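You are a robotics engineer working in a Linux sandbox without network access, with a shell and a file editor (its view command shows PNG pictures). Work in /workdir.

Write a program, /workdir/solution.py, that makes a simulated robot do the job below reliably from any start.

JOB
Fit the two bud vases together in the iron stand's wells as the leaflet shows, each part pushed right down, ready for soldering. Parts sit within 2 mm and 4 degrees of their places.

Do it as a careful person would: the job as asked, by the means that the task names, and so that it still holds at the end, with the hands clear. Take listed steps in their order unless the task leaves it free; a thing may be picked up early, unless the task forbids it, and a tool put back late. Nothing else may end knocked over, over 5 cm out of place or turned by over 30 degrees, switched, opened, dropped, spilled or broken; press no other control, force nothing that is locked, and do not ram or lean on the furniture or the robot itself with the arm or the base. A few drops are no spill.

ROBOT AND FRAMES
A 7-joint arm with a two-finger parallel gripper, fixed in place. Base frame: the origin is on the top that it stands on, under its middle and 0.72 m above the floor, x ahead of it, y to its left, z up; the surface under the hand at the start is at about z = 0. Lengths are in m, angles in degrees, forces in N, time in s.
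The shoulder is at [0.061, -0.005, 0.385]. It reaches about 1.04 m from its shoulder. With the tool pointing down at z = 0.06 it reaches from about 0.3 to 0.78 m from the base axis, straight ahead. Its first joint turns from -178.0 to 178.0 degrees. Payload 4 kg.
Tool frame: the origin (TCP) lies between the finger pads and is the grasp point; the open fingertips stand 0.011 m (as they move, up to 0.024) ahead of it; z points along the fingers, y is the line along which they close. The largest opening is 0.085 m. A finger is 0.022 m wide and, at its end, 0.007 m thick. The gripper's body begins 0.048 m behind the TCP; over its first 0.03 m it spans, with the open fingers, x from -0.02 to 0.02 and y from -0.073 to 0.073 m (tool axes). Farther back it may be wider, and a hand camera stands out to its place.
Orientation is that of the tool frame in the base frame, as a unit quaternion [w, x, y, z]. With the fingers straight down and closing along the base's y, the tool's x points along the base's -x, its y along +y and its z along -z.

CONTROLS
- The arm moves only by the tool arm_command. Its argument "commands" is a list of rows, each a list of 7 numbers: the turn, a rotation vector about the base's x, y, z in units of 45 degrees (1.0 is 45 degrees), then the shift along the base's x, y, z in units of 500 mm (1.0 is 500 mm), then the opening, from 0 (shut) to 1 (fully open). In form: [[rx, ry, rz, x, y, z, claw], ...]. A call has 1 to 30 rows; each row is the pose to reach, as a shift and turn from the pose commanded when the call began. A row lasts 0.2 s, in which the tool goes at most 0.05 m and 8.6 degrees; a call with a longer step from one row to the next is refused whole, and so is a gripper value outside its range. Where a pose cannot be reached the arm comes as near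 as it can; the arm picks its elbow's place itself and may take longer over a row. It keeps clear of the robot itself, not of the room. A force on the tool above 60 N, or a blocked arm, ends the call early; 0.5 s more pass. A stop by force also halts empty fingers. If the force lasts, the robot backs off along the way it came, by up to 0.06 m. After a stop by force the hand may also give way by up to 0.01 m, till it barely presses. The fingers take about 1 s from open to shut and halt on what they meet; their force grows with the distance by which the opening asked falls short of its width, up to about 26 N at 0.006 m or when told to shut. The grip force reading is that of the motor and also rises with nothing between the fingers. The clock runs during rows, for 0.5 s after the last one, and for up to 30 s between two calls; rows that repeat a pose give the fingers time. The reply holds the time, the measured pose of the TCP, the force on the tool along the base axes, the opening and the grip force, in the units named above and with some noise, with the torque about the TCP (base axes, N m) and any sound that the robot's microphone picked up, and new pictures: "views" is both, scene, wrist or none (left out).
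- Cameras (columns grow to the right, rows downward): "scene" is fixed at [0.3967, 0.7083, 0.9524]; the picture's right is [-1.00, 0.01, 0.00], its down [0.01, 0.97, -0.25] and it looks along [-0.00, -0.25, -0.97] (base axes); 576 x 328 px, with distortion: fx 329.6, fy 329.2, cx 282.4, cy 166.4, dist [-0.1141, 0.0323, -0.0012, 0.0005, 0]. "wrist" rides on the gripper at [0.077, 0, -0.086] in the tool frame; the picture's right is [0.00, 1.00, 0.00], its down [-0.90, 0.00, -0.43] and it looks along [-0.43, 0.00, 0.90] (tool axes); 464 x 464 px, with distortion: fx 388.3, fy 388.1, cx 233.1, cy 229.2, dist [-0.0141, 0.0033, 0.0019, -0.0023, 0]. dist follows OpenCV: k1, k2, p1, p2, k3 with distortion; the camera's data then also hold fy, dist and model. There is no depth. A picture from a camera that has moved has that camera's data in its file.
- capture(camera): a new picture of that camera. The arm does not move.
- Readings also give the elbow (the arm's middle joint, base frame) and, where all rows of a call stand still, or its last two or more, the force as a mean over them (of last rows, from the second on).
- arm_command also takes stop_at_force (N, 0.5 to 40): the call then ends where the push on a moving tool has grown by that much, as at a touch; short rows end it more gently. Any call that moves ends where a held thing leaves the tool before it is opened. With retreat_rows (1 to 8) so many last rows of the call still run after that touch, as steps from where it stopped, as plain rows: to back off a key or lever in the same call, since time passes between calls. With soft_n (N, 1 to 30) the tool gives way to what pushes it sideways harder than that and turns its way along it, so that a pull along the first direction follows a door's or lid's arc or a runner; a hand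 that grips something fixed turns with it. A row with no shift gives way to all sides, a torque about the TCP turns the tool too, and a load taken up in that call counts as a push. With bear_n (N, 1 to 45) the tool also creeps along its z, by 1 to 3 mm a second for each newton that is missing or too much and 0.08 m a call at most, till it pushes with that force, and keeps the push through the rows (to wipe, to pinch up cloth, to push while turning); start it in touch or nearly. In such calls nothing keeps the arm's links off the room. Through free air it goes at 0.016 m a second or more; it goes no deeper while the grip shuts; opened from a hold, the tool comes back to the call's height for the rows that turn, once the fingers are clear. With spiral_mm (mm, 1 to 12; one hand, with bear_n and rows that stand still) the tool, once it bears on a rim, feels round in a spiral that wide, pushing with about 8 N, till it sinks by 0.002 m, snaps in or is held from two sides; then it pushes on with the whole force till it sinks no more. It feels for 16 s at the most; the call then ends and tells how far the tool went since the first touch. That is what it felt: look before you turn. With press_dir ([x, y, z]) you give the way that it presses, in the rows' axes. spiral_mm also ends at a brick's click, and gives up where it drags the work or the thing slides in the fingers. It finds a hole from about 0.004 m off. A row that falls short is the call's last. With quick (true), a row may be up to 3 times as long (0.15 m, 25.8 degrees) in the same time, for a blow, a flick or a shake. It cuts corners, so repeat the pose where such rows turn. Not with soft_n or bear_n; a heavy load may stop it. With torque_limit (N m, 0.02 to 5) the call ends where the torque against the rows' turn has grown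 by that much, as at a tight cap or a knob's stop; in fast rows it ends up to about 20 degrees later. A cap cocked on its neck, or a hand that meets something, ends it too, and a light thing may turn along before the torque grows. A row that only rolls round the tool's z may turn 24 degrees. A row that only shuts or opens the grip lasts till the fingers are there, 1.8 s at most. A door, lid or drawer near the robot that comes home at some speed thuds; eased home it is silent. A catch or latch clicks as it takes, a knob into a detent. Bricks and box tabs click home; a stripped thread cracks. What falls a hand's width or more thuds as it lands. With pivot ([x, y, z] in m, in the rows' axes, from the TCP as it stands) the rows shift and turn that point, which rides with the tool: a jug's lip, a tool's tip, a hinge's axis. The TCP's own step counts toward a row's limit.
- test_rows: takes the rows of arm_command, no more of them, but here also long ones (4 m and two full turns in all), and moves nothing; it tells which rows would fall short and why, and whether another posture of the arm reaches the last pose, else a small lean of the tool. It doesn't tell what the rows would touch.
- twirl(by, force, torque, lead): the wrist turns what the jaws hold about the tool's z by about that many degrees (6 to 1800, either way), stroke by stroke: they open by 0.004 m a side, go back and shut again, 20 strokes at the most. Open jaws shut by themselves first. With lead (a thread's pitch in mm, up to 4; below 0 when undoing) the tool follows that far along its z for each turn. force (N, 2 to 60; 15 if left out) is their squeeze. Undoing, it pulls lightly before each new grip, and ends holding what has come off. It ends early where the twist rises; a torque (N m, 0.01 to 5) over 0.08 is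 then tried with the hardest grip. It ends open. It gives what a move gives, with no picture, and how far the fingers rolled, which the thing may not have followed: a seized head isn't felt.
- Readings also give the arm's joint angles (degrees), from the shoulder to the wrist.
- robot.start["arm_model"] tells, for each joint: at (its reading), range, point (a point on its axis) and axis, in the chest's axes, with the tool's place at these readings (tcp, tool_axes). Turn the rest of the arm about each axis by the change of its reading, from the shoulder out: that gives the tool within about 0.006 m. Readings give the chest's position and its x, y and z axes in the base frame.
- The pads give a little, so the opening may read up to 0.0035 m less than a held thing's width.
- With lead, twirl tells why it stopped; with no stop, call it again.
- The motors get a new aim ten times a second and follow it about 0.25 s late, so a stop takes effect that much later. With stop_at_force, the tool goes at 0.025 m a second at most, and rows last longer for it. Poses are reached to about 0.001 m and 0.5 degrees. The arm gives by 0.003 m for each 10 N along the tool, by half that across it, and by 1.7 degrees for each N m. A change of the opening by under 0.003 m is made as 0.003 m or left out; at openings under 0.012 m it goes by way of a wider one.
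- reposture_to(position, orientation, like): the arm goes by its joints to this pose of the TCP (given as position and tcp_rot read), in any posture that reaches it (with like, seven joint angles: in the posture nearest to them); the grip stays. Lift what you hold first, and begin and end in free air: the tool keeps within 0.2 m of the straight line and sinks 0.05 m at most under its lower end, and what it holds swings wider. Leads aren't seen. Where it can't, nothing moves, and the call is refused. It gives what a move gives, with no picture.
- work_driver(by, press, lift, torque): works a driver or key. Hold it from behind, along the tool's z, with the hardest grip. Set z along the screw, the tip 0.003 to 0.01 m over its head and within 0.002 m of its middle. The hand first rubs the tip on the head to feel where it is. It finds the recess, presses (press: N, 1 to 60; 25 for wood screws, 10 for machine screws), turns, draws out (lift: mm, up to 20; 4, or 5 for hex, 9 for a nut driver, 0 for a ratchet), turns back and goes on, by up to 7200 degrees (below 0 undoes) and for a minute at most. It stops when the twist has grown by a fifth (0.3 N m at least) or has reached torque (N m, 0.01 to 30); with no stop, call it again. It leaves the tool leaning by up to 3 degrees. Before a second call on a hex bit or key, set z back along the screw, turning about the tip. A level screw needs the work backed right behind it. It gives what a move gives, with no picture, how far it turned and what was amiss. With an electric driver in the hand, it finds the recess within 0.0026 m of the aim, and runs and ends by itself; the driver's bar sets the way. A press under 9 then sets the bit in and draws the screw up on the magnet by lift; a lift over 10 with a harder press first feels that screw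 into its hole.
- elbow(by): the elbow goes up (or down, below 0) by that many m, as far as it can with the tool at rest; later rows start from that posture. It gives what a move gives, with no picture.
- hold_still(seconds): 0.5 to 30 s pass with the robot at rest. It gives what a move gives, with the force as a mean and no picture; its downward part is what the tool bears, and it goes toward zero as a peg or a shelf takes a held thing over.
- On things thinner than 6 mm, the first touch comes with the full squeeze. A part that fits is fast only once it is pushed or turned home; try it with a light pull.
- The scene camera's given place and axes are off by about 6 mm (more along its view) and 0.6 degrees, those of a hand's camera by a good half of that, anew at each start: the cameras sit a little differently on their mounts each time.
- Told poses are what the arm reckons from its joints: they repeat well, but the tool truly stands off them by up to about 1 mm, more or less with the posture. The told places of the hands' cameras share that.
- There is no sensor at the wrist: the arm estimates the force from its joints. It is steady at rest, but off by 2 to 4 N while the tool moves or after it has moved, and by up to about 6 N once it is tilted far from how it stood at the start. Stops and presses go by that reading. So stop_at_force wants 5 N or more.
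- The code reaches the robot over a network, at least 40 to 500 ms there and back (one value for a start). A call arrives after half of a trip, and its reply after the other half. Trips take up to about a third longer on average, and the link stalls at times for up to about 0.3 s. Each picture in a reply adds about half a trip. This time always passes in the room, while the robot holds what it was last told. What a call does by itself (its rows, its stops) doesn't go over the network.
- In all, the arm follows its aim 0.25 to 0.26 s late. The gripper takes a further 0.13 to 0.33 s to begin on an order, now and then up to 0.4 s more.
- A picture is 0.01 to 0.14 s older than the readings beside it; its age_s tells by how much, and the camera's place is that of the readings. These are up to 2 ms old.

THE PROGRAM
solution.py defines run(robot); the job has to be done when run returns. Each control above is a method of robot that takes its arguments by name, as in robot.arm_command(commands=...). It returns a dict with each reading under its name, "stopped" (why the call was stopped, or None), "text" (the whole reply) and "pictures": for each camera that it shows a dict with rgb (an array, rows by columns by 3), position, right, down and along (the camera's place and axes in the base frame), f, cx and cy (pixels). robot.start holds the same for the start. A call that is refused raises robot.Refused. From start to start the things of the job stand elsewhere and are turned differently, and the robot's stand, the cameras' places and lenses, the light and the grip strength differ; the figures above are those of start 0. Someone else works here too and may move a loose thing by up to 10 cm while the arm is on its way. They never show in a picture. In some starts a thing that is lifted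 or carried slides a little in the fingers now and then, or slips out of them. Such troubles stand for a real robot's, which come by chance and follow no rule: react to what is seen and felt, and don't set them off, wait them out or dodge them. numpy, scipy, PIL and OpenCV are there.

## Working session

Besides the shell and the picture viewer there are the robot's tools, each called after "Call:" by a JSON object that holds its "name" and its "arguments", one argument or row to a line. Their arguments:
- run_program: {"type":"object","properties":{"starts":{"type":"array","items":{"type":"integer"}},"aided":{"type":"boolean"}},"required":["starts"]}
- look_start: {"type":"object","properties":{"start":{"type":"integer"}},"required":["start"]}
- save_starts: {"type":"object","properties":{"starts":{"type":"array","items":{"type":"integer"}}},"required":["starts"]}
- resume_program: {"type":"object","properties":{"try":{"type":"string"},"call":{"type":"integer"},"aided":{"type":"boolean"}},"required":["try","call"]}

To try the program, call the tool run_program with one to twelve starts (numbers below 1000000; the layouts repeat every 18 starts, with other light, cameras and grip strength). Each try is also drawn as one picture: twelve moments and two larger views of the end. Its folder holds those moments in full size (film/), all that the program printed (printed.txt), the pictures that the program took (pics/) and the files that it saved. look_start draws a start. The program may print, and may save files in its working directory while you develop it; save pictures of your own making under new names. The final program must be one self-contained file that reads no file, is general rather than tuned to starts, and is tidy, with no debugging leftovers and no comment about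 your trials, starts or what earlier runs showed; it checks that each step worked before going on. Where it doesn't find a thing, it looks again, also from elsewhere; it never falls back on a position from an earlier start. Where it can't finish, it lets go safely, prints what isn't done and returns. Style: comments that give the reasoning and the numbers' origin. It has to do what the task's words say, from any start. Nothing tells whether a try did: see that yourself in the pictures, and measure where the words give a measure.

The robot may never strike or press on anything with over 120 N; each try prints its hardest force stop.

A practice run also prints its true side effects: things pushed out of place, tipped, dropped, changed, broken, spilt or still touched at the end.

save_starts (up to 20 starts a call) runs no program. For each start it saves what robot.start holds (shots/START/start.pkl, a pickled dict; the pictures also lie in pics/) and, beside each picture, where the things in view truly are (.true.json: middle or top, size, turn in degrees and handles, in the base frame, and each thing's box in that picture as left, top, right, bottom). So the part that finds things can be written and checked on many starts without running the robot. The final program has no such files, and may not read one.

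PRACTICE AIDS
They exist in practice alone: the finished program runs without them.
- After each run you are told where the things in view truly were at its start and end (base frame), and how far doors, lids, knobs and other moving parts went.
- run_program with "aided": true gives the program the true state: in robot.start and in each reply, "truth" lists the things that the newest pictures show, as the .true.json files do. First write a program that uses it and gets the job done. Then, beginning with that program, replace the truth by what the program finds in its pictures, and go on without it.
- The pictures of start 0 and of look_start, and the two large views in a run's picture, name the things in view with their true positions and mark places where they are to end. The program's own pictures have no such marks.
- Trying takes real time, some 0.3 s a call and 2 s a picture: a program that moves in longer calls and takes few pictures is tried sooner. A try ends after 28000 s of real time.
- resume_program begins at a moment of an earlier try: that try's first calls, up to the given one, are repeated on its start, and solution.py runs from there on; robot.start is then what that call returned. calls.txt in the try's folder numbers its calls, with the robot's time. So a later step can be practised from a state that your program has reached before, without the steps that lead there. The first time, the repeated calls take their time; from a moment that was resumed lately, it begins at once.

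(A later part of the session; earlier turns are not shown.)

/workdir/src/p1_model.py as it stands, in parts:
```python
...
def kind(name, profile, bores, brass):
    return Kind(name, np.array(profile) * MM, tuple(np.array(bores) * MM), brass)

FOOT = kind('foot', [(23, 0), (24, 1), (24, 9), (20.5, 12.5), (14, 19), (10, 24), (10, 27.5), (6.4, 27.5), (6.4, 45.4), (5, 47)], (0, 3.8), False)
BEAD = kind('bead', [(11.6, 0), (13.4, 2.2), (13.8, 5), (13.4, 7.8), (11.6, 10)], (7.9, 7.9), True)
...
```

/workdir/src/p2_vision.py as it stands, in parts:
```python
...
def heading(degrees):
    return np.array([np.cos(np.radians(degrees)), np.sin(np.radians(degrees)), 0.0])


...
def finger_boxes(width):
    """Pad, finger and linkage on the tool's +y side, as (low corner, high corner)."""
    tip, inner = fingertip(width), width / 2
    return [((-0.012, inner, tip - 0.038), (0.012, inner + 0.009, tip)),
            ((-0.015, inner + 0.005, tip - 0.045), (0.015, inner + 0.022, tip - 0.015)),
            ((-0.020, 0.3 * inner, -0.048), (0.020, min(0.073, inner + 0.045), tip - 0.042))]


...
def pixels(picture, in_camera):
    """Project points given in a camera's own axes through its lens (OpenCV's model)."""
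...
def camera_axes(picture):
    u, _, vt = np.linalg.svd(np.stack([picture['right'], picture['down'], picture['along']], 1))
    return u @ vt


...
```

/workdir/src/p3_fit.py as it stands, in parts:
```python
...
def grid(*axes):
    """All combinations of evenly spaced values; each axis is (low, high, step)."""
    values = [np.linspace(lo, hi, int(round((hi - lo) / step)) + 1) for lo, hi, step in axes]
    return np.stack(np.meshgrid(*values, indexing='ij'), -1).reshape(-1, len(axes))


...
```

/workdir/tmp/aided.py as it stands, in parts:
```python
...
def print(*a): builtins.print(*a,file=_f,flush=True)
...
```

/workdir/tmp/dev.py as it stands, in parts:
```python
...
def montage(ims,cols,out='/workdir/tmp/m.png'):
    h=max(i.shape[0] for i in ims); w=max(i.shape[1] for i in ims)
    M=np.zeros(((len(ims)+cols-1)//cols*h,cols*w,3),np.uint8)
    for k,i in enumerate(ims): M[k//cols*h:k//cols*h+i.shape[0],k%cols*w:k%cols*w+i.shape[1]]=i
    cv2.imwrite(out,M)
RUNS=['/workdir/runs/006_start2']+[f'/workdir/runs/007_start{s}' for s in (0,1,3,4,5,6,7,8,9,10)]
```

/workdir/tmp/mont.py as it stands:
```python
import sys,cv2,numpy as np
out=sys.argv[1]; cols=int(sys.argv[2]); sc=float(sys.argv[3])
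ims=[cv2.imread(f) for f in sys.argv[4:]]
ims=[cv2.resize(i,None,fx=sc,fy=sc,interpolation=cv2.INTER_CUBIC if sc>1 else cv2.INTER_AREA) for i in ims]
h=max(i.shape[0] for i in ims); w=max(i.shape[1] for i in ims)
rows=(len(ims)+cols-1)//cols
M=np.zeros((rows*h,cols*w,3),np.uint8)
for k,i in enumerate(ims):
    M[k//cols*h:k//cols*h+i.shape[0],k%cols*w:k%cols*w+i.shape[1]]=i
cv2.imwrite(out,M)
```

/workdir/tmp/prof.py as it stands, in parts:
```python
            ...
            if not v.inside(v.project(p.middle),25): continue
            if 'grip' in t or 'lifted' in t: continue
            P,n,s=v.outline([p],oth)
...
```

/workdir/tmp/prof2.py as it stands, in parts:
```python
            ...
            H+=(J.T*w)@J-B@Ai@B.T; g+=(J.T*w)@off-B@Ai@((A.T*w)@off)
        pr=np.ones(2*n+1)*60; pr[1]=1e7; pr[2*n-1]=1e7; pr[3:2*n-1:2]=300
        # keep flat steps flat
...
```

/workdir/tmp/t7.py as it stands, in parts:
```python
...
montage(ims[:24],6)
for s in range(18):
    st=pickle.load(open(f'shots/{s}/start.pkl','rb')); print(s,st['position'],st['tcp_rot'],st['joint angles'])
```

View /workdir/tmp/m.png

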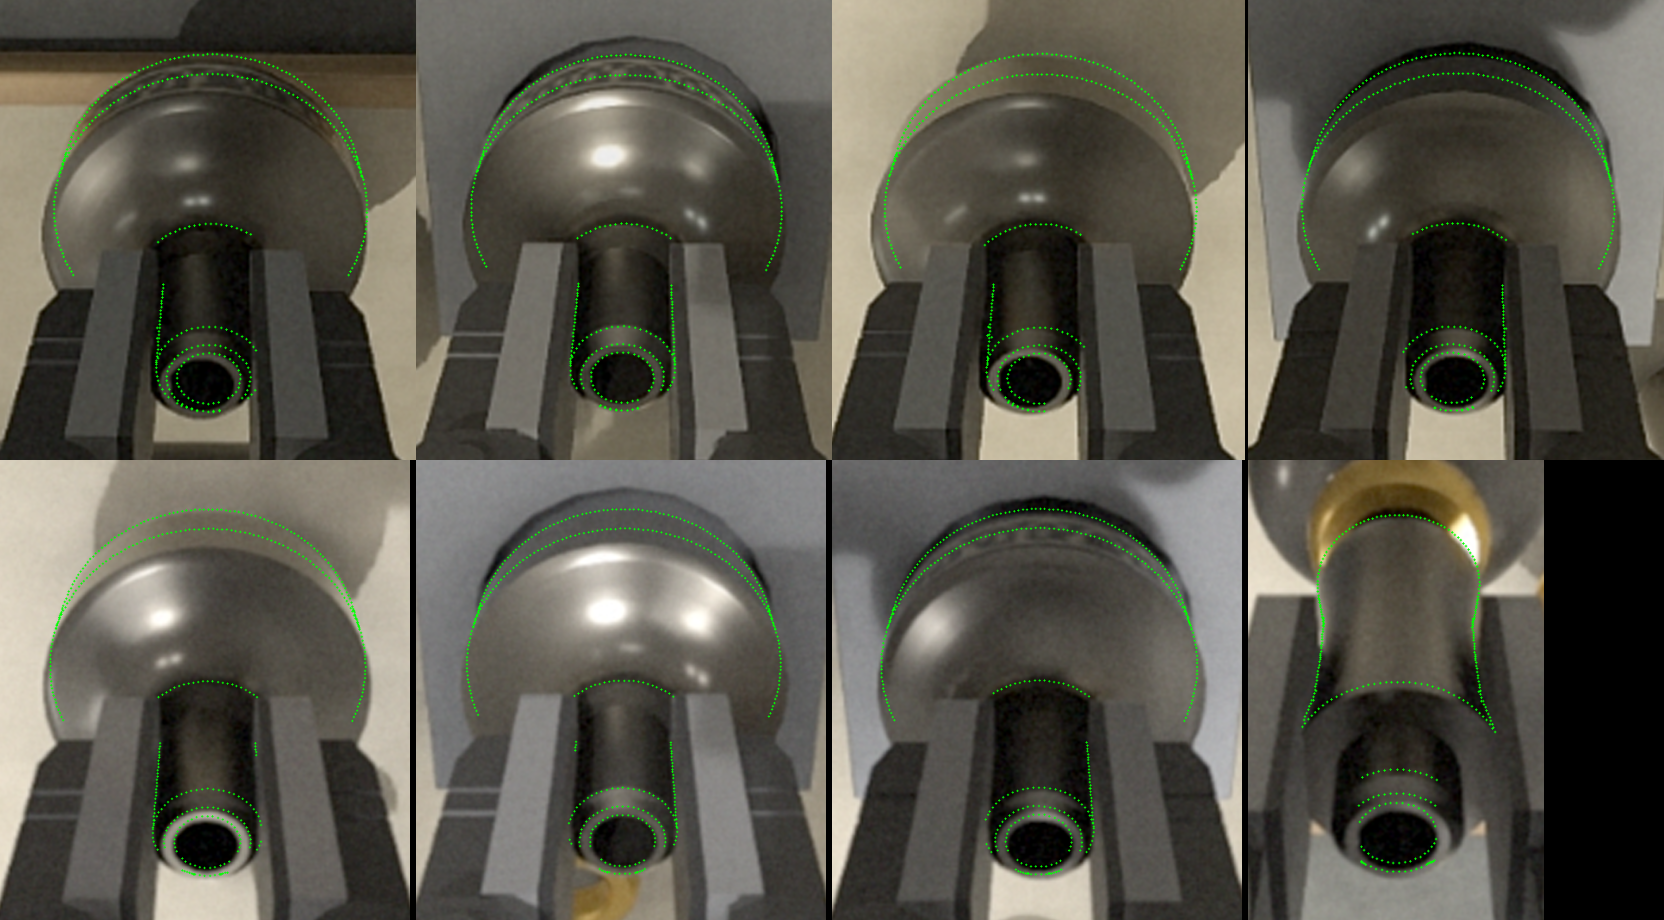

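```bash
cd /workdir && python3 - <<'EOF'
s=open('src/p2_vision.py').read()
s=s.replace("((-0.020, 0.3 * inner, -0.048), (0.020, min(0.073, inner + 0.045), tip - 0.042))]","((-0.020, inner + 0.002, -0.048), (0.020, min(0.073, inner + 0.045), tip - 0.042))]")
s=s.replace("((-0.012, inner, tip - 0.038), (0.012, inner + 0.009, tip))","((-0.0115, inner, tip - 0.038), (0.0115, inner + 0.009, tip))")
open('src/p2_vision.py','w').write(s)
s=open('src/p1_model.py').read()
s=s.replace("(24, 9), (20.5, 12.5), (14, 19), (10, 24), (10, 27.5)","(24, 14), (20.5, 17.5), (14, 21), (10, 24), (10, 27.5)")
open('src/p1_model.py','w').write(s)
s=open('tmp/prof.py').read()
s=s.replace("if 'grip' in t or 'lifted' in t: continue","if 'lifted' in t: continue").replace("s>.7","s>.55").replace("[:60]","[:90]")
open('tmp/prof.py','w').write(s)
s=open('tmp/prof2.py').read()
s='\n'.join(l for l in s.split('\n') if not l.startswith("K['"))
s=s.replace("pr[3:2*n-1:2]=300","pr[3:2*n-1:2]=60")
open('tmp/prof2.py','w').write(s)
EOF
python3 tmp/prof.py; python3 tmp/prof2.py
cat > tmp/t9.py <<'EOF'
exec(open('/workdir/tmp/dev.py').read())
fs=sorted(glob.glob('/workdir/runs/004_start13/pics/*_wrist.png'))[1:]
montage([cv2.imread(f) for f in fs[6:18]],4)
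EOF
python3 tmp/t9.py
```

```text
foot 0 agree 0.654 pos err mean [-0.264 -0.013  0.   ] sd [0.425 0.404 0.   ]
foot 6 agree 0.709 pos err mean [-0.324  0.057  0.   ] sd [0.568 0.495 0.   ]
foot [(23.0, 0.0), (24.1, 1.0), (24.1, 14.6), (20.5, 17.5), (14.0, 21.0), (10.1, 24.0), (10.1, 27.8), (6.4, 27.8), (6.4, 45.4), (5.0, 47.0)] [0.  3.8]
bead 0 agree 0.736 pos err mean [-0.29   0.035  0.   ] sd [0.528 0.494 0.   ]
bead 6 agree 0.813 pos err mean [-0.407  0.034  0.   ] sd [0.62  0.563 0.   ]
bead [(11.6, 0.0), (13.5, 1.6), (13.9, 4.9), (13.4, 7.7), (11.6, 10.0)] [7.9 7.9]
belly 0 agree 0.586 pos err mean [-0.137  0.092  0.   ] sd [0.339 0.34  0.   ]
belly 6 agree 0.720 pos err mean [-0.251  0.036  0.   ] sd [0.436 0.391 0.   ]
belly [(13.2, 0.0), (13.2, 9.7), (17.4, 27.8), (22.9, 47.9), (26.6, 63.9), (27.1, 77.9), (23.1, 77.9), (23.1, 83.3), (21.5, 85.0)] [ 7.9 20.5]
shoulder 0 agree 0.674 pos err mean [-0.16   0.077  0.   ] sd [0.492 0.401 0.   ]
shoulder 6 agree 0.694 pos err mean [-0.158  0.084  0.   ] sd [0.531 0.406 0.   ]
shoulder [(27.2, 0.0), (26.8, 7.3), (25.4, 14.2), (18.0, 21.0), (10.6, 26.0), (10.6, 29.0), (6.4, 29.0), (6.4, 46.3), (5.0, 48.0)] [24.5  3.8]
neck 0 agree 0.726 pos err mean [-0.325  0.121  0.   ] sd [0.507 0.441 0.   ]
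neck 6 agree 0.758 pos err mean [-0.397  0.129  0.   ] sd [0.57  0.497 0.   ]
neck [(11.1, 0.0), (9.5, 9.1), (9.3, 18.0), (9.6, 27.1), (11.0, 35.9), (6.5, 35.9), (6.5, 43.3), (5.0, 45.0)] [7.9 3.9]
mouth 0 agree 0.762 pos err mean [-0.232  0.282  0.   ] sd [0.435 0.435 0.   ]
mouth 6 agree 0.782 pos err mean [-0.228  0.264  0.   ] sd [0.471 0.456 0.   ]
mouth [(12.1, 0.0), (12.1, 11.0), (14.0, 18.0), (22.1, 26.7), (21.3, 28.0)] [7.9 0. ]
```

View /workdir/tmp/m.png

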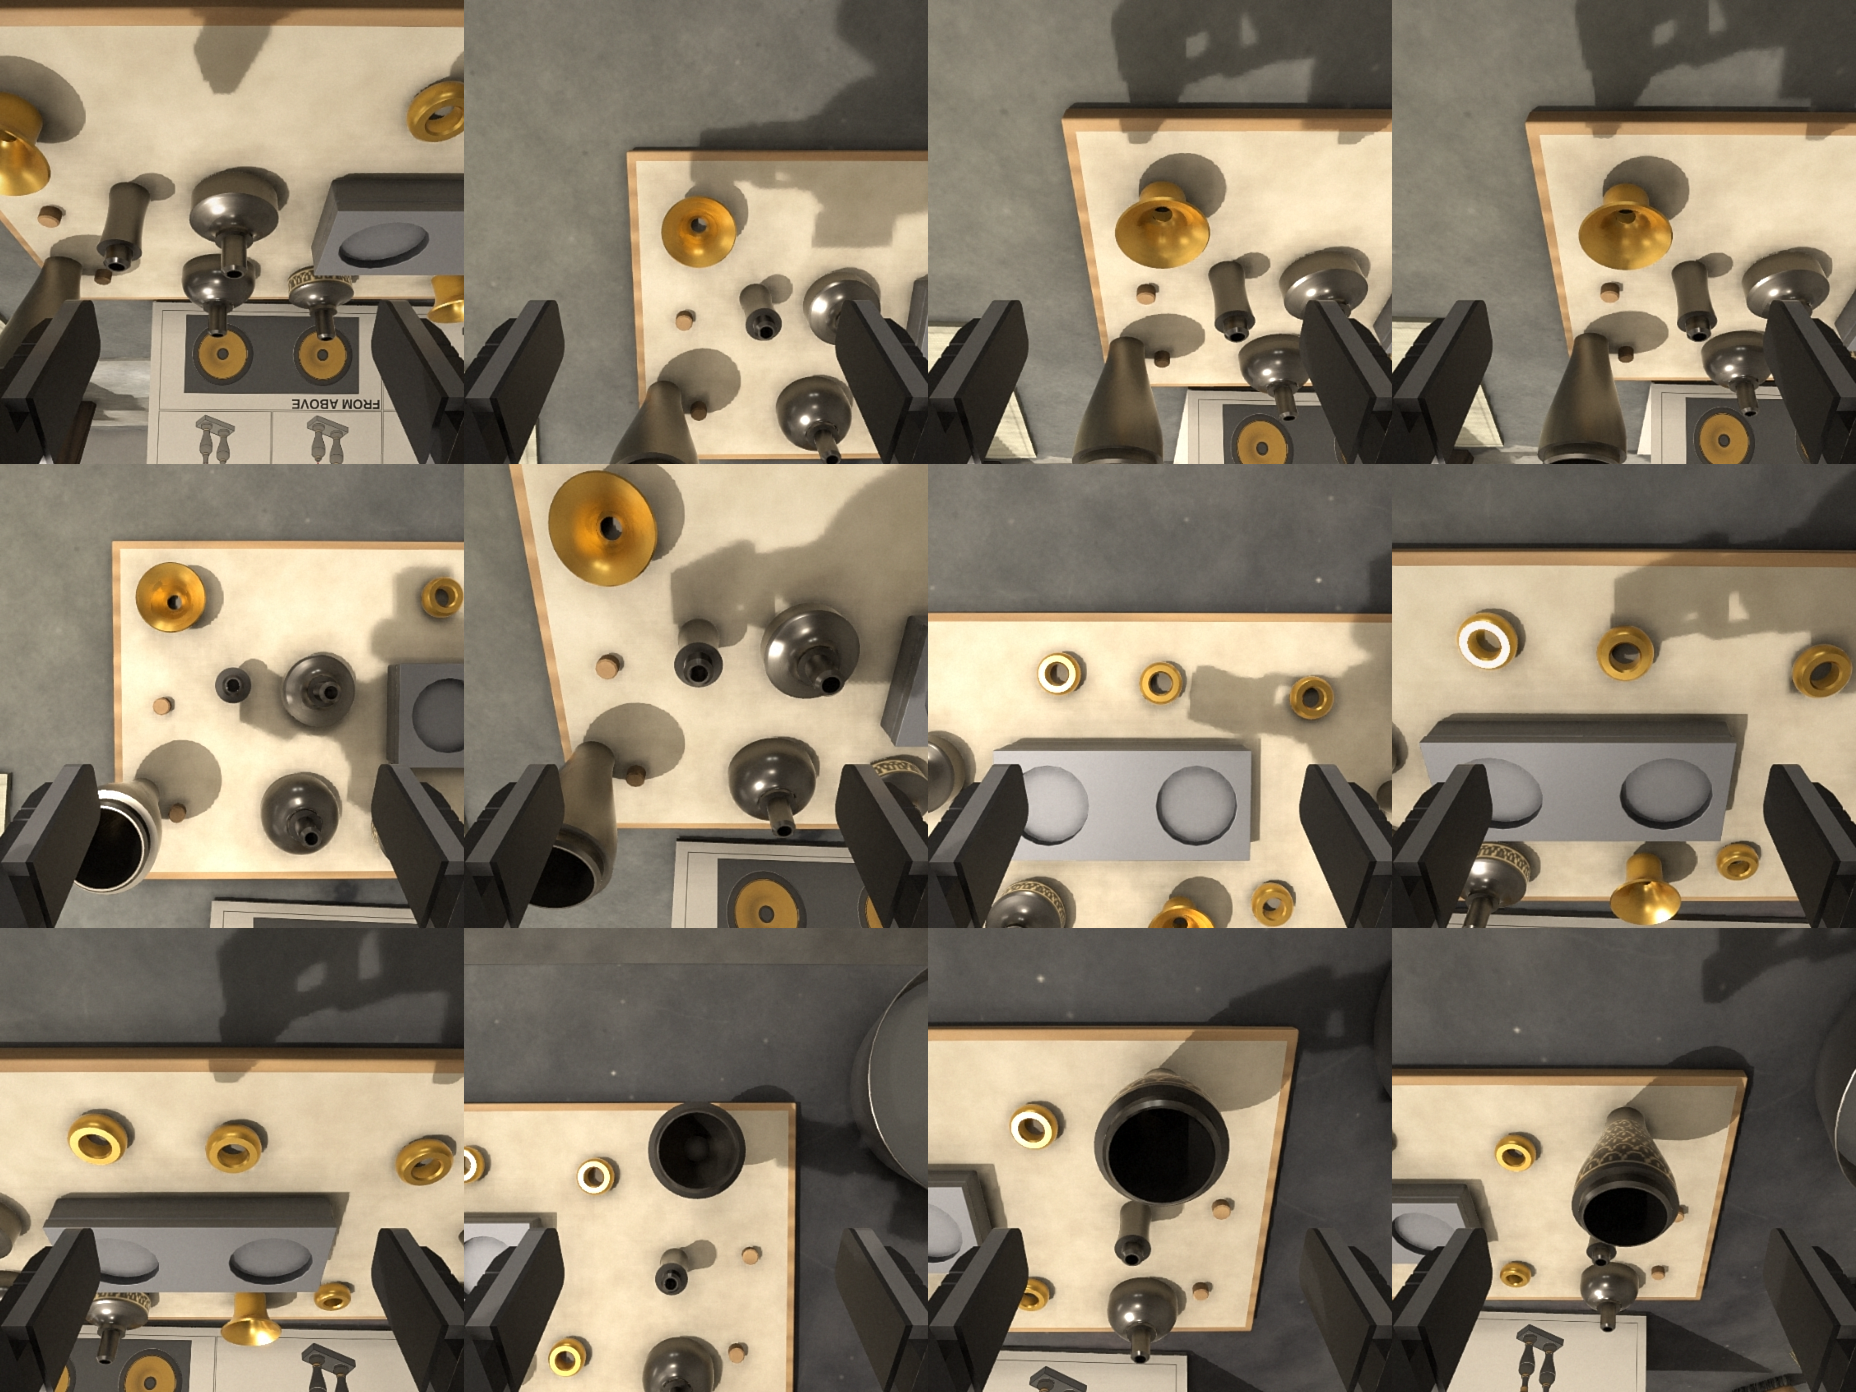

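```bash
cd /workdir && python3 - <<'EOF'
s=open('src/p1_model.py').read()
i=s.index("FOOT = kind"); j=s.index("KINDS = ")
s=s[:i]+'''FOOT = kind('foot', [(23, 0), (24, 1), (24, 14.7), (20.5, 18), (14, 21.5), (10.1, 24), (10.1, 27.7), (6.4, 27.7), (6.4, 45.4), (5, 47)], (0, 3.8), False)
BEAD = kind('bead', [(11.6, 0), (13.4, 2.1), (13.9, 5), (13.4, 7.9), (11.6, 10)], (7.9, 7.9), True)
BELLY = kind('belly', [(13.2, 0), (13.4, 10), (17.4, 28), (22.9, 48), (26.6, 64), (27.1, 78), (23.1, 78), (23.1, 83.3), (21.5, 85)], (7.9, 20.5), False)
SHOULDER = kind('shoulder', [(27.2, 0), (26.8, 7.3), (25.4, 14.2), (18, 21), (10.6, 26), (10.6, 29), (6.4, 29), (6.4, 46.4), (5, 48)], (24.5, 3.8), False)
NECK = kind('neck', [(11, 0), (9.5, 9), (9.3, 18), (9.5, 27), (11, 36), (6.4, 36), (6.4, 43.4), (5, 45)], (7.9, 3.8), False)
MOUTH = kind('mouth', [(12, 0), (12, 11), (14, 18), (22.1, 26.7), (21.3, 28)], (7.9, 0), True)
'''+s[j:]
open('src/p1_model.py','w').write(s)
s=open('tmp/t7.py').read()
s=s[:s.index('for s in range(18)')]
open('tmp/t7.py','w').write(s)
EOF
python3 tmp/t7.py
```

```text
_start0 foot hover 103.7 [1.592 0.103 1.865] moved [ 1.161 -0.029  2.667] 4.7 0 0.37
_start0 shoulder lifted 319.9 [-2.48  -0.442 -0.736] moved [-2.056  0.06  -1.334] 3.5 0 0.42
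_start1 foot hover 86.9 [ 1.96  -0.129 -0.007] moved [ 1.623 -0.036  2.993] 3.1 0 0.48
_start4 bead lifted 134.4 [-2.866 -0.866  3.675] moved [-2.823 -0.138  3.161] 0.8 0 0.54
_start5 foot hover 46.0 [ 3.753 -1.675  0.847] moved [ 3.545 -0.224  1.245] 5.1 0 0.37
_start5 bead lifted 99.4 [-2.512 -0.609  0.44 ] moved [-0.497 -0.031  0.34 ] 0.9 0 0.67
_start5 bead lifted 132.9 [-2.698 -0.155  0.468] moved [-0.555 -0.031  0.451] 0.8 0 0.62
_start6 shoulder lifted 297.0 [-2.762 -1.264 -0.203] moved [-1.958 -0.109  0.911] 2.4 0 0.4
_start8 shoulder lifted 259.0 [-3.105  0.002 -0.013] moved [-2.638  0.139 -0.215] 3.2 0 0.42
_start8 mouth over 532.8 [-3.055 -0.942  0.802] moved [-2.067  0.123  2.697] 0.6 6 0.34
_start8 mouth hover 534.9 [-2.336 -1.06   0.502] moved [-1.434  0.174  2.3  ] 1.1 6 0.33
('bead', 'grip') 36 mean [-0.37 -0.23  0.03  0.    0.67] sd [0.62 0.59 0.17 0.   0.05] min like 0.54
('bead', 'hover') 36 mean [-0.04 -0.03 -0.31  0.65  0.71] sd [0.59 0.49 0.32 0.46 0.04] min like 0.63
('bead', 'lifted') 36 mean [-0.59 -0.23  0.26  0.62  0.67] sd [0.88 0.54 0.78 0.61 0.06] min like 0.54
('bead', 'look0') 36 mean [-0.25 -0.35  0.    0.    0.68] sd [0.62 0.56 0.06 0.   0.06] min like 0.55
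('bead', 'look1') 36 mean [-0.11 -0.27  0.    0.    0.65] sd [0.54 0.53 0.05 0.   0.08] min like 0.50
('bead', 'look3') 36 mean [-0.12 -0.29 -0.    0.    0.64] sd [0.53 0.5  0.07 0.   0.1 ] min like 0.35
('bead', 'over') 36 mean [-0.45  0.04  0.13  0.52  0.72] sd [0.59 0.47 0.35 0.37 0.06] min like 0.57
('belly', 'grip') 17 mean [-0.27 -0.14  0.    0.    0.61] sd [0.41 0.31 0.   0.   0.05] min like 0.54
('belly', 'hover') 17 mean [ 0.18  0.13 -0.63  0.3   0.67] sd [0.52 0.42 0.34 0.17 0.04] min like 0.58
('belly', 'lifted') 17 mean [-0.09 -0.07 -0.19  0.08  0.65] sd [0.5  0.45 0.27 0.06 0.05] min like 0.55
('belly', 'look0') 17 mean [-0.29 -0.18  0.    0.    0.64] sd [0.38 0.46 0.   0.   0.05] min like 0.54
('belly', 'look1') 17 mean [-0.19 -0.14  0.    0.    0.61] sd [0.37 0.48 0.   0.   0.07] min like 0.51
('belly', 'look2') 19 mean [-0.21 -0.17  0.    0.    0.6 ] sd [0.44 0.46 0.   0.   0.08] min like 0.51
('belly', 'over') 17 mean [-0.1   0.1  -0.33  0.23  0.63] sd [0.71 0.4  0.59 0.14 0.06] min like 0.50
('foot', 'grip') 22 mean [-0.48 -0.13  0.    0.    0.54] sd [0.6  0.64 0.   0.   0.05] min like 0.46
('foot', 'hover') 20 mean [ 0.23 -0.03 -0.3   1.16  0.56] sd [1.12 0.51 0.64 1.45 0.08] min like 0.37
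('foot', 'lifted') 22 mean [-0.39 -0.18 -0.41  0.22  0.57] sd [0.63 0.52 0.41 0.18 0.04] min like 0.48
('foot', 'look0') 22 mean [-0.44 -0.18  0.    0.    0.6 ] sd [0.65 0.48 0.   0.   0.05] min like 0.52
('foot', 'look1') 22 mean [-0.32 -0.22 -0.    0.    0.62] sd [0.63 0.48 0.   0.   0.06] min like 0.53
('foot', 'look3') 23 mean [-0.29 -0.21 -0.    0.    0.62] sd [0.58 0.43 0.   0.   0.06] min like 0.52
('foot', 'over') 20 mean [-0.17 -0.01 -0.36  0.29  0.62] sd [0.68 0.45 0.35 0.12 0.03] min like 0.55
('mouth', 'grip') 16 mean [-0.21 -0.25 -0.    0.    0.69] sd [0.4  0.41 0.   0.   0.04] min like 0.64
('mouth', 'hover') 16 mean [ 0.03 -0.02 -0.39  0.09  0.67] sd [0.87 0.4  0.41 1.34 0.09] min like 0.33
('mouth', 'lifted') 16 mean [-0.03 -0.29 -0.14  0.25  0.7 ] sd [0.5  0.47 0.34 0.1  0.03] min like 0.64
('mouth', 'look0') 16 mean [-0.28 -0.41 -0.    0.    0.72] sd [0.45 0.4  0.   0.   0.03] min like 0.67
('mouth', 'look1') 16 mean [-0.2  -0.36 -0.    0.    0.67] sd [0.45 0.41 0.   0.   0.05] min like 0.59
('mouth', 'look2') 16 mean [-0.12 -0.37 -0.    0.    0.63] sd [0.47 0.31 0.   0.   0.03] min like 0.57
('mouth', 'over') 16 mean [-0.3  -0.12 -0.16 -0.11  0.68] sd [0.86 0.49 0.4  1.41 0.09] min like 0.34
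('neck', 'grip') 16 mean [-0.2  -0.3   0.03  0.    0.61] sd [0.5  0.51 0.09 0.   0.04] min like 0.55
('neck', 'hover') 16 mean [ 0.37 -0.09 -0.76  0.2   0.63] sd [0.37 0.4  0.34 0.23 0.05] min like 0.54
('neck', 'lifted') 16 mean [ 0.19 -0.34 -0.54  0.14  0.64] sd [0.57 0.52 0.41 0.27 0.04] min like 0.54
('neck', 'look0') 16 mean [-0.3  -0.14  0.03  0.    0.66] sd [0.54 0.47 0.08 0.   0.04] min like 0.60
('neck', 'look1') 16 mean [-0.07 -0.12  0.01  0.    0.67] sd [0.46 0.47 0.04 0.   0.04] min like 0.60
('neck', 'look2') 16 mean [ 0.02 -0.07  0.01  0.    0.64] sd [0.47 0.48 0.04 0.   0.05] min like 0.53
('neck', 'over') 16 mean [ 0.11 -0.06 -0.76  0.27  0.64] sd [0.68 0.54 0.36 0.35 0.04] min like 0.58
('shoulder', 'grip') 17 mean [-0.28 -0.29 -0.    0.    0.53] sd [0.42 0.51 0.   0.   0.05] min like 0.45
('shoulder', 'hover') 16 mean [ 0.2   0.09 -0.96  0.41  0.59] sd [0.61 0.4  0.4  0.32 0.03] min like 0.55
('shoulder', 'lifted') 17 mean [-0.68 -0.25 -0.5   1.05  0.51] sd [1.11 0.6  0.48 1.11 0.06] min like 0.40
('shoulder', 'look0') 17 mean [-0.15 -0.2  -0.    0.    0.59] sd [0.32 0.55 0.   0.   0.05] min like 0.50
('shoulder', 'look1') 17 mean [-0.01 -0.26 -0.    0.    0.59] sd [0.27 0.48 0.   0.   0.06] min like 0.44
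('shoulder', 'look3') 17 mean [ 0.16 -0.19 -0.    0.    0.57] sd [0.3  0.5  0.   0.   0.06] min like 0.46
('shoulder', 'over') 16 mean [ 0.11  0.   -1.23  0.58  0.57] sd [0.58 0.49 0.32 0.28 0.04] min like 0.48
```

View /workdir/tmp/m.png

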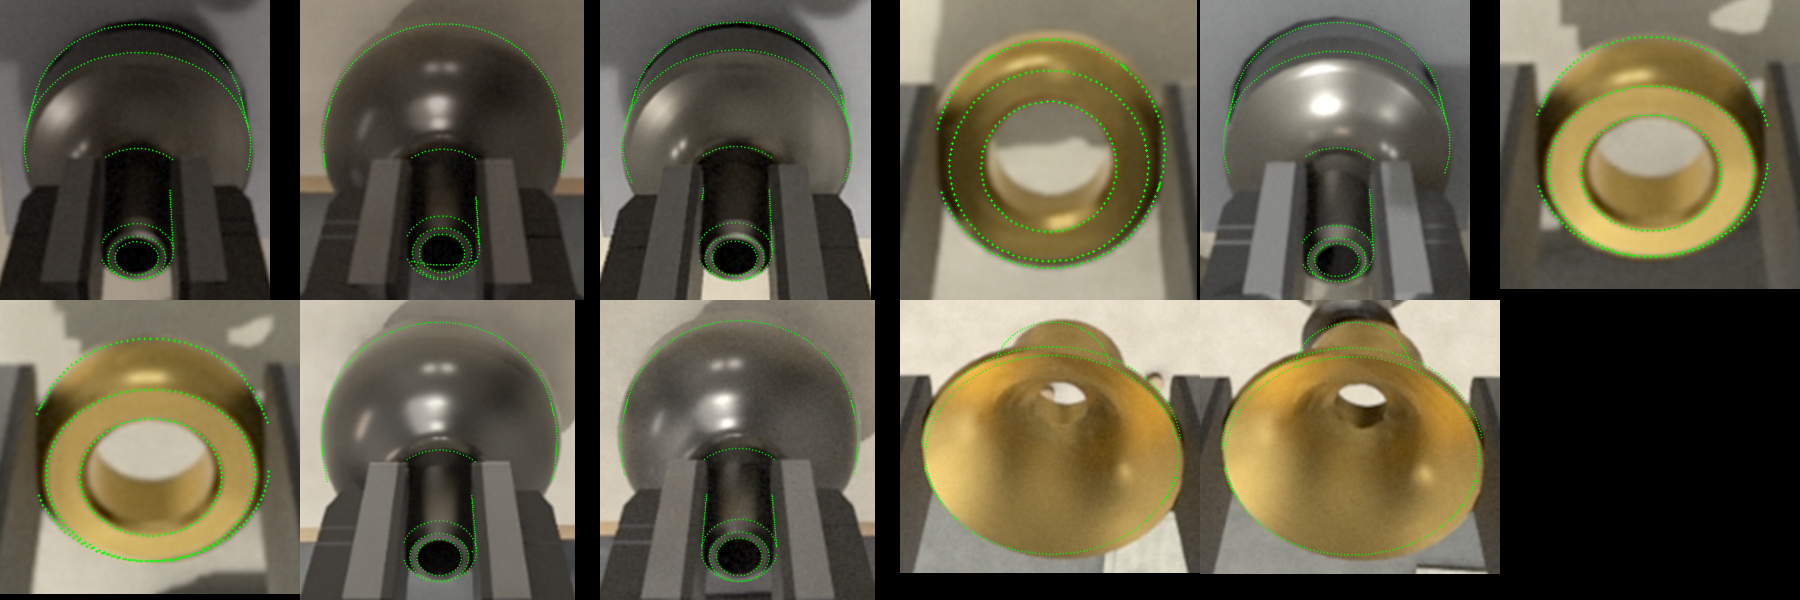

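```bash
cd /workdir && for d in runs/007_start*; do echo $d; grep -E "done" $d/dbg.txt | awk '{$1="";printf "%s",$0}' | tr -s ' '; echo; done; grep -A6 -E "seat err" runs/007_start3/dbg.txt | head -60; cat solution.py; cat runs/008_start5/printed.txt | head -30
```

```text
runs/007_start0
 [0.2 0.8 0. ] 0 [0.8 1.2 0. ] 0 [1.2 0.8 0.5] 0 [0.8 1.2 0.5] 0 [1.2 0.8 0. ] 0 [0.8 1.2 0. ] 0 [2.2 1.8 0. ] 0 [0.8 1.2 0. ] 0 [2.2 0.8 0. ] 0 [0.8 1.2 0. ] 0 [2.2 1.8 0. ] 0 [0.8 1.2 0. ] 0 [2.2 1.8 0. ] 0 [0.8 1.2 0. ] 0
runs/007_start1
 [-0.8 -0.2 0. ] 0 [-0.2 0.2 0. ] 0 [-0.8 0.8 0.5] 0 [-0.2 0.2 0.5] 0 [-0.8 0.8 0. ] 0
runs/007_start10
 [ 0. -0. 0.] 0 [0. 1. 0.] 0 [ 1. -0. 0.5] 0 [0. 0. 0.5] 0 [ 1. -0. 0.] 0 [1. 0. 0.] 0 [ 1. -0. 0.] 0 [1. 0. 0.] 0 [ 1. -0. 0.] 0 [1. 0. 0.] 0 [ 1. -0. 0.] 0 [1. 0. 0.] 0 [ 1. -0. 0.] 0 [1. 0. 0.] 0
runs/007_start3
 [ 0.2 -0.2 0. ] 0 [0.8 0.2 0. ] 0 [ 0.2 -0.2 0.5] 0 [0.8 0.2 0.5] 0 [ 1.2 -0.2 0. ] 0 [0.8 0.2 0. ] 0 [ 1.2 -0.2 0. ] 0 [0.8 0.2 0. ] 0 [ 1.2 -0.2 0. ] 0 [1.8 0.2 0. ] 0 [ 1.2 -0.2 0. ] 0 [1.8 0.2 0. ] 0 [1.2 0.8 0. ] 0 [1.8 0.2 0. ] 0
runs/007_start4
 [-0.8 -0.2 0. ] 0 [-0.2 1.2 0. ] 0 [ 0.2 -0.2 0.5] 0 [-0.2 0.2 0.5] 0 [ 0.2 -0.2 0. ] 0 [-0.2 1.2 0. ] 0 [-0.8 -0.2 0. ] 0 [0.8 1.2 0. ] 0 [-0.8 -0.2 0. ] 0 [0.8 1.2 0. ] 0 [-0.8 0.8 0. ] 0 [0.8 1.2 0. ] 0 [-0.8 0.8 0. ] 0 [1.8 1.2 0. ] 0
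runs/007_start5
 [ 0. -0. 0.] 0 [0. 0. 0.] 0 [ 1. -0. 0.5] 0 [ 1. -1. 0.5] 0
runs/007_start6
 [ 0.2 -0.2 0. ] 0 [0.8 0.2 0. ] 0 [1.2 0.8 0.5] 0 [ 1.8 -0.8 0.5] 0 [1.2 0.8 0. ] 0 [0.8 1.2 0. ] 0 [1.2 0.8 0. ] 0 [0.8 1.2 0. ] 0 [1.2 0.8 0. ] 0 [1.8 0.2 0. ] 0 [2.2 0.8 0. ] 0 [1.8 0.2 0. ] 0 [2.2 0.8 0. ] 0 [1.8 0.2 0. ] 0
runs/007_start7
 [0.2 0.8 0. ] 0 [-0.2 -0.8 0. ] 0 [0.2 0.8 0.5] 0 [-0.2 -0.8 0.5] 0 [0.2 0.8 0. ] 0 [-0.2 -0.8 0. ] 0 [-0.8 0.8 0. ] 0 [-0.2 -0.8 0. ] 0 [-0.8 0.8 0. ] 0 [-0.2 -0.8 0. ] 0 [-0.8 0.8 0. ] 0 [-0.2 -0.8 0. ] 0 [-0.8 0.8 0. ] 0 [-0.2 -0.8 0. ] 0
runs/007_start8
 [ 0.2 -0.2 0. ] 0 [-0.2 0.2 0. ] 0 [ 0.2 -0.2 0.5] 0 [-0.2 0.2 0.5] 0 [ 0.2 -0.2 0. ] 0 [-0.2 0.2 0. ] 0 [ 0.2 -0.2 0. ] 0 [-0.2 -0.8 0. ] 0 [ 0.2 -0.2 0. ] 0 [ 0.8 -0.8 0. ] 0 [ 0.2 -0.2 0. ] 0 [ 0.8 -0.8 0. ] 0 [ 0.2 -0.2 0. ] 0 [-0.2 -0.8 0. ] 0
runs/007_start9
 [ 0. -0. 0.] 0 [0. 0. 0.] 0 [ 1. -0. 0.5] 0 [1. 0. 0.5] 0 [1. 1. 0.] 0 [1. 0. 0.] 0 [ 2. -0. 0.] 0 [1. 0. 0.] 0 [ 2. -0. 0.] 0 [2. 0. 0.] 0 [ 2. -0. 0.] 0 [2. 0. 0.] 0 [2. 1. 0.] 0 [2. 0. 0.] 0
   seat err 0.4
   touch 48.5 [0.3676, 0.4245, 0.0832] F [0.8, 0.1, 0.8] w 0.0129 gf 23.7
   push 50.1 [0.3679, 0.4245, 0.0832] F [-0.71, -1.51, 7.99] w 0.0129 gf 23.9
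   relax 51.8 [0.3673, 0.424, 0.0832] F [1.7, 0.73, 0.96] w 0.0129 gf 24.4
   done [ 0.2 -0.2  0. ] 0
== foot 1
   plan [0.274 0.621 0.012] clear 41.5 45.0 0
--
   seat err -0.0
   touch 79.0 [0.3041, 0.4879, 0.0825] F [1.1, 0.0, -0.2] w 0.0129 gf 23.9
   push 80.6 [0.3041, 0.488, 0.0825] F [-0.18, -2.36, 7.1] w 0.0129 gf 23.7
   relax 82.3 [0.3041, 0.4881, 0.0825] F [1.29, 0.26, -0.28] w 0.0129 gf 24.0
   done [0.8 0.2 0. ] 0
== bead -1
   plan [0.379 0.533 0.012] clear 11.9 65.0 0
--
   seat err 0.5
   touch 111.9 [0.3684, 0.4241, 0.0821] F [0.5, -0.7, 0.5] w 0.0269 gf 24.0
   push 113.6 [0.3685, 0.4243, 0.082] F [-0.77, -2.78, 7.42] w 0.0269 gf 24.1
   relax 115.2 [0.3675, 0.4239, 0.0821] F [1.5, -0.44, -0.19] w 0.0269 gf 23.9
   done [ 0.2 -0.2  0.5] 0
== bead 1
   plan [0.359 0.584 0.012] clear 51.8 45.0 0
--
   seat err 0.6
   touch 144.6 [0.3048, 0.488, 0.0817] F [0.8, 0.4, 0.1] w 0.0269 gf 23.8
   push 146.2 [0.3049, 0.4881, 0.0817] F [-0.22, -1.74, 7.6] w 0.0269 gf 24.1
   relax 147.9 [0.3048, 0.4881, 0.0817] F [1.0, 0.49, 0.29] w 0.0269 gf 23.5
   done [0.8 0.2 0.5] 0
== belly -1
   plan [0.311 0.373 0.012] clear 26.4 -5.0 0
--
   seat err 0.4
   touch 177.7 [0.3678, 0.4244, 0.1442] F [0.5, 1.1, 0.3] w 0.0535 gf 23.2
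   push 179.3 [0.3679, 0.4248, 0.1442] F [-0.6, -0.63, 7.69] w 0.0535 gf 23.2
   relax 181.0 [0.368, 0.4246, 0.1442] F [0.27, 1.35, 0.65] w 0.0535 gf 23.1
   done [ 1.2 -0.2  0. ] 0
== belly 1
   plan [0.48  0.264 0.012] clear 39.2 45.0 0
--
   seat err -0.0
   touch 209.2 [0.3045, 0.4887, 0.144] F [0.7, -0.4, 0.4] w 0.0532 gf 23.1
   push 210.9 [0.3048, 0.4888, 0.144] F [-0.6, -1.58, 7.57] w 0.0532 gf 23.2
   pull 213.1 [0.3043, 0.4884, 0.1507] F [1.19, -0.29, -2.42] w 0.0532 gf 23.5
   back 215.0 [0.3046, 0.4887, 0.144] F [0.8, -0.23, -0.3] w 0.0532 gf 23.5
   done [0.8 0.2 0. ] 0
== shoulder -1
--
   seat err 0.0
   touch 243.6 [0.3694, 0.4248, 0.2003] F [-0.2, -0.1, 0.9] w 0.0129 gf 23.7
   push 245.3 [0.3698, 0.4252, 0.2004] F [-0.93, -1.28, 7.63] w 0.0129 gf 23.8
   relax 246.9 [0.3695, 0.425, 0.2005] F [0.12, -0.3, 1.2] w 0.0129 gf 24.0
   done [ 1.2 -0.2  0. ] 0
== shoulder 1
   plan [0.171 0.465 0.012] clear 26.5 45.0 0
--
   seat err 0.0
   touch 275.8 [0.3051, 0.4887, 0.2004] F [1.9, -0.2, 0.3] w 0.0129 gf 23.6
   push 277.5 [0.305, 0.4889, 0.2003] F [1.51, -0.46, 6.19] w 0.0129 gf 24.2
   relax 279.1 [0.3048, 0.4884, 0.2004] F [2.13, 0.58, 0.02] w 0.0129 gf 23.1
import numpy as np
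def run(robot):
    for k in range(9):
        L=robot.arm_command(commands=[[0,0,0,0,0,-0.008/0.5,0.85]])
        print(L['time_s'],L['position'],L['force'],[(x['centre'],x['tilt']) for x in L['truth'] if x['name']=='engraved belly' and x['centre'][1]>0],L.get('heard'))
    robot.capture(camera='scene')
162.1 [0.5561, 0.2982, 0.1915] [0.3, 0.1, 2.6] [([0.556, 0.298, 0.055], 0)] None
162.8 [0.5562, 0.2983, 0.1838] [0.9, -0.2, 0.5] [([0.556, 0.298, 0.055], 0)] None
163.6 [0.5563, 0.2984, 0.1758] [0.4, -0.7, 1.4] [([0.556, 0.298, 0.055], 0)] None
164.4 [0.5561, 0.2982, 0.1682] [0.5, 0.1, 2.3] [([0.556, 0.298, 0.055], 0)] None
165.2 [0.5559, 0.2986, 0.1597] [-0.6, -0.4, 1.3] [([0.556, 0.298, 0.055], 0)] None
165.9 [0.5555, 0.298, 0.1521] [-0.2, 0.6, 0.1] [([0.58, 0.283, 0.056], 23)] None
166.7 [0.5555, 0.2978, 0.1435] [-0.6, 0.4, 1.0] [([0.635, 0.25, 0.034], 78)] None
167.5 [0.5561, 0.2983, 0.1357] [-0.2, 0.0, 0.4] [([0.635, 0.25, 0.034], 78)] None
168.3 [0.5561, 0.2983, 0.1283] [2.0, -0.3, 2.3] [([0.635, 0.25, 0.034], 78)] None
```

```bash
cd /workdir && cat > tmp/t10.py <<'EOF'
exec(open('/workdir/tmp/dev.py').read())
for d in RUNS[1:]:
    L=pickle.load(open(d+'/log.pkl','rb')); tr=[];last=None
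    for t,l in L:
        s=[x for x in l['truth'] if 'stand' in x['name']]
        if s and (s[0]['centre'],s[0]['yaw'])!=last: last=(s[0]['centre'],s[0]['yaw']); tr.append((t,l['time_s'],s[0]['centre'][:2],s[0]['yaw']))
    print(d[-7:],tr[:8])
EOF
python3 tmp/t10.py
cat > solution.py <<'EOF'
def run(robot):
    for rows in ([[0,0,0,0,0,-0.1,1],[0,0,0,0.1,0,-0.1,1]],[[0,0,0,0,0,-0.1,1],[0,0,0,1.4,0,-0.1,1]],[[0,0,2,0,0,0,1],[0,0,3.9,0,0,0,1]],[[0,0,-2,0,0,0,1],[0,0,-3.9,0,0,0,1]],[[0,2.4,0,0,0,0,1]],[[0,-2.4,0,0,0,0,1]]):
        try:
            L=robot.test_rows(commands=rows); print({k:v for k,v in L.items() if k!='truth'})
        except Exception as e: print('EXC',repr(e))
EOF
```

```text
_start0 [('first', 6.7, [0.336, 0.456], 135.0), (None, 70.5, [0.337, 0.456], 135.0), (None, 185.5, [0.337, 0.457], 135.0)]
_start1 [('first', 5.7, [0.336, 0.456], 135.0)]
_start3 [(None, 1.2, [0.336, 0.456], 135.0)]
_start4 [('first', 6.8, [0.336, 0.456], 135.0)]
_start5 [(None, 1.6, [0.56, 0.085], 90.0)]
_start6 [('first', 7.1, [0.371, 0.421], 135.0), (None, 226.8, [0.372, 0.421], 135.0)]
_start7 [('first', 6.2, [0.336, 0.456], 135.0)]
_start8 [(None, 1.1, [0.301, 0.421], 135.0)]
_start9 [(None, 5.1, [0.51, 0.135], 90.0)]
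start10 [(None, 4.9, [0.51, 0.135], 90.0)]
```

Call:
{"name": "run_program", "arguments": {
  "starts": [2],
  "aided": true
}}

```text
start 2: the program ran to its end; ended at 1 s after 6 calls; force stops 0; side effects: none; picture: runs/009_start2/film.png
truly, at the start (base frame, m): vase foot middle [0.41, 0.194, 0.036], turned -22.0 degrees; vase foot middle [0.612, 0.279, 0.036], turned -150.0 degrees; brass bead middle [0.488, -0.09, 0.017], turned 118.0 degrees; brass bead middle [0.515, 0.31, 0.017], turned 90.0 degrees; engraved belly middle [0.402, -0.117, 0.055], turned -135.0 degrees; engraved belly middle [0.44, 0.36, 0.055], turned 90.0 degrees; vase shoulder middle [0.418, 0.03, 0.036], turned 125.0 degrees; vase shoulder middle [0.44, 0.275, 0.036], turned 90.0 degrees; brass bead middle [0.578, 0.159, 0.017], turned -2.0 degrees; brass bead middle [0.529, 0.247, 0.017], turned 117.0 degrees; vase neck middle [0.515, 0.018, 0.035], turned 180.0 degrees; vase neck middle [0.555, 0.352, 0.035], turned -152.0 degrees; flared mouth middle [0.585, -0.09, 0.026], turned 90.0 degrees; flared mouth middle [0.616, 0.383, 0.026], turned -117.0 degrees; iron soldering stand middle [0.51, 0.135, 0.023], turned 90.0 degrees; vase parts board middle [0.51, 0.135, 0.01], turned 90.0 degrees
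truly, at the end (base frame, m): vase foot middle [0.41, 0.194, 0.036], turned -22.0 degrees; vase foot middle [0.612, 0.279, 0.036], turned -150.0 degrees; brass bead middle [0.488, -0.09, 0.017], turned 118.0 degrees; brass bead middle [0.515, 0.31, 0.017], turned 90.0 degrees; engraved belly middle [0.402, -0.117, 0.055], turned -135.0 degrees; engraved belly middle [0.44, 0.36, 0.055], turned 90.0 degrees; vase shoulder middle [0.418, 0.03, 0.036], turned 125.0 degrees; vase shoulder middle [0.44, 0.275, 0.036], turned 90.0 degrees; brass bead middle [0.578, 0.159, 0.017], turned -2.0 degrees; brass bead middle [0.529, 0.247, 0.017], turned 117.0 degrees; vase neck middle [0.515, 0.018, 0.035], turned 180.0 degrees; vase neck middle [0.555, 0.352, 0.035], turned -152.0 degrees; flared mouth middle [0.585, -0.09, 0.026], turned 90.0 degrees; flared mouth middle [0.616, 0.383, 0.026], turned -117.0 degrees; iron soldering stand middle [0.51, 0.135, 0.023], turned 90.0 degrees; vase parts board middle [0.51, 0.135, 0.01], turned 90.0 degrees
{'stopped': None, 'text': 'every row is in reach', 'every row is in reach': '', 'pictures': {}}
{'stopped': None, 'text': 'would fall short: row 2 (row 2: joint 4, 7 at its end (1 is at the shoulder); short by 0.472 m and 0.0 degrees; no clear posture reaches the last pose from here)', 'would fall short': 'row 2 (row 2: joint 4, 7 at its end (1 is at the shoulder); short by 0.472 m and 0.0 degrees; no clear posture reaches the last pose from here)', 'pictures': {}}
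{'stopped': None, 'text': 'would fall short: row 1, 2 (row 1: joint 6, 7 at its end (1 is at the shoulder); short by 0.001 m and 29.0 degrees; another posture of the arm reaches the last pose)', 'would fall short': 'row 1, 2 (row 1: joint 6, 7 at its end (1 is at the shoulder); short by 0.001 m and 29.0 degrees; another posture of the arm reaches the last pose)', 'pictures': {}}
{'stopped': None, 'text': 'every row is in reach', 'every row is in reach': '', 'pictures': {}}
{'stopped': None, 'text': 'would fall short: row 1 (row 1: joint 6 at its end (1 is at the shoulder); short by 0.0 m and 71.0 degrees; no clear posture reaches the last pose from here)', 'would fall short': 'row 1 (row 1: joint 6 at its end (1 is at the shoulder); short by 0.0 m and 71.0 degrees; no clear posture reaches the last pose from here)', 'pictures': {}}
{'stopped': None, 'text': 'would fall short: row 1 (row 1: joint 4 at its end (1 is at the shoulder); short by 0.001 m and 48.0 degrees; another posture of the arm reaches the last pose)', 'would fall short': 'row 1 (row 1: joint 4 at its end (1 is at the shoulder); short by 0.001 m and 48.0 degrees; another posture of the arm reaches the last pose)', 'pictures': {}}
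```

```bash
cd /workdir && cat > tmp/t11.py <<'EOF'
exec(open('/workdir/tmp/dev.py').read())
def find_boards(picture):
    cell = 0.006
    xs, ys = np.arange(-0.5, 1.1, cell), np.arange(-1.1, 1.1, cell)
    points = np.stack(np.meshgrid(xs, ys, BOARD_TOP, indexing='ij'), -1)[:, :, 0]
    uv = pixels(picture, (points - picture['position']) @ camera_axes(picture)).astype(np.float32)
    red = cv2.GaussianBlur(picture['rgb'][..., 0].astype(np.float32), (0, 0), 1)
    plan = np.log(cv2.remap(red, uv[..., 0], uv[..., 1], cv2.INTER_LINEAR, borderMode=cv2.BORDER_REPLICATE) + DARK_LEVEL)
    offsets = grid(*[(-0.33, 0.33, cell)] * 2).reshape(111, 111, 2)
    boards = []
    for angle in range(0, 180, 5):
        local = abs(offsets @ np.c_[heading(angle), heading(angle + 90)][:2])
        on_stand, on_board, near_board = ((local < half).all(-1) for half in (STAND_HALF, BOARD_HALF, BOARD_HALF + 0.03))
        near_stand=(local < STAND_HALF+.03).all(-1)
        stand, by, board, around = (cv2.filter2D(plan, -1, mask / mask.sum()) for mask in
                                (on_stand, near_stand&~on_stand, on_board & ~on_stand, near_board & ~on_board))
        score = np.maximum(board - around,0)* np.maximum(np.minimum(by,board) - stand,0)
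        score[np.hypot(points[..., 0], points[..., 1]) > 0.8] = 0
        boards.append((score.max(), points.reshape(-1, 3)[score.argmax()], angle,score))
    return sorted(boards,key=lambda b:-b[0]),points
ims=[]
for s in range(18):
    st=pickle.load(open(f'shots/{s}/start.pkl','rb')); t0=time.time()
    B,P=find_boards(st['pictures']['scene'])
    far=np.linalg.norm(P-B[0][1],axis=-1)>.1
    print(s,round(B[0][0],3),B[0][1],B[0][2],'second',round(max(b[3][far].max() for b in B),3),round(time.time()-t0,1))
EOF
python3 tmp/t11.py
```

```text
0 0.128 [0.34  0.46  0.012] 135 second 0.086 0.7
1 0.131 [0.34  0.46  0.012] 135 second 0.129 0.7
2 0.227 [0.508 0.106 0.012] 90 second 0.065 0.6
3 0.072 [0.328 0.028 0.012] 125 second 0.065 0.6
4 0.102 [ 0.34  -0.254  0.012] 60 second 0.089 0.6
5 0.099 [0.562 0.082 0.012] 90 second 0.089 0.6
6 0.14 [-0.128 -0.524  0.012] 30 second 0.108 0.6
7 0.117 [0.34  0.46  0.012] 135 second 0.059 0.6
8 0.155 [0.304 0.418 0.012] 135 second 0.133 0.6
9 0.111 [0.508 0.13  0.012] 90 second 0.069 0.6
10 0.201 [0.514 0.136 0.012] 90 second 0.061 0.6
11 0.092 [-0.194  0.286  0.012] 35 second 0.09 0.6
12 0.092 [0.388 0.022 0.012] 10 second 0.077 0.6
13 0.087 [0.514 0.142 0.012] 90 second 0.075 0.6
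14 0.126 [0.34  0.442 0.012] 135 second 0.124 0.6
15 0.131 [0.346 0.442 0.012] 135 second 0.101 0.6
16 0.105 [0.328 0.256 0.012] 40 second 0.098 0.6
17 0.131 [0.556 0.082 0.012] 90 second 0.062 0.6
```

```bash
cd /workdir && python3 tmp/mont.py tmp/m.png 3 1.0 shots/{1,3,4,6,11,12,14,16,5}/pics/000_scene.png && python3 - <<'EOF'
import cv2,numpy as np,pickle
ims=[]
for s in (1,3,4,6,11,12,14,16,5,2,9,13):
    ims.append(pickle.load(open(f'/workdir/shots/{s}/start.pkl','rb'))['pictures']['scene']['rgb'][:,:,::-1])
cv2.imwrite('/workdir/tmp/m.png',np.vstack([np.hstack(ims[i:i+3]) for i in range(0,12,3)]))
EOF
```

```text
(no output)
```

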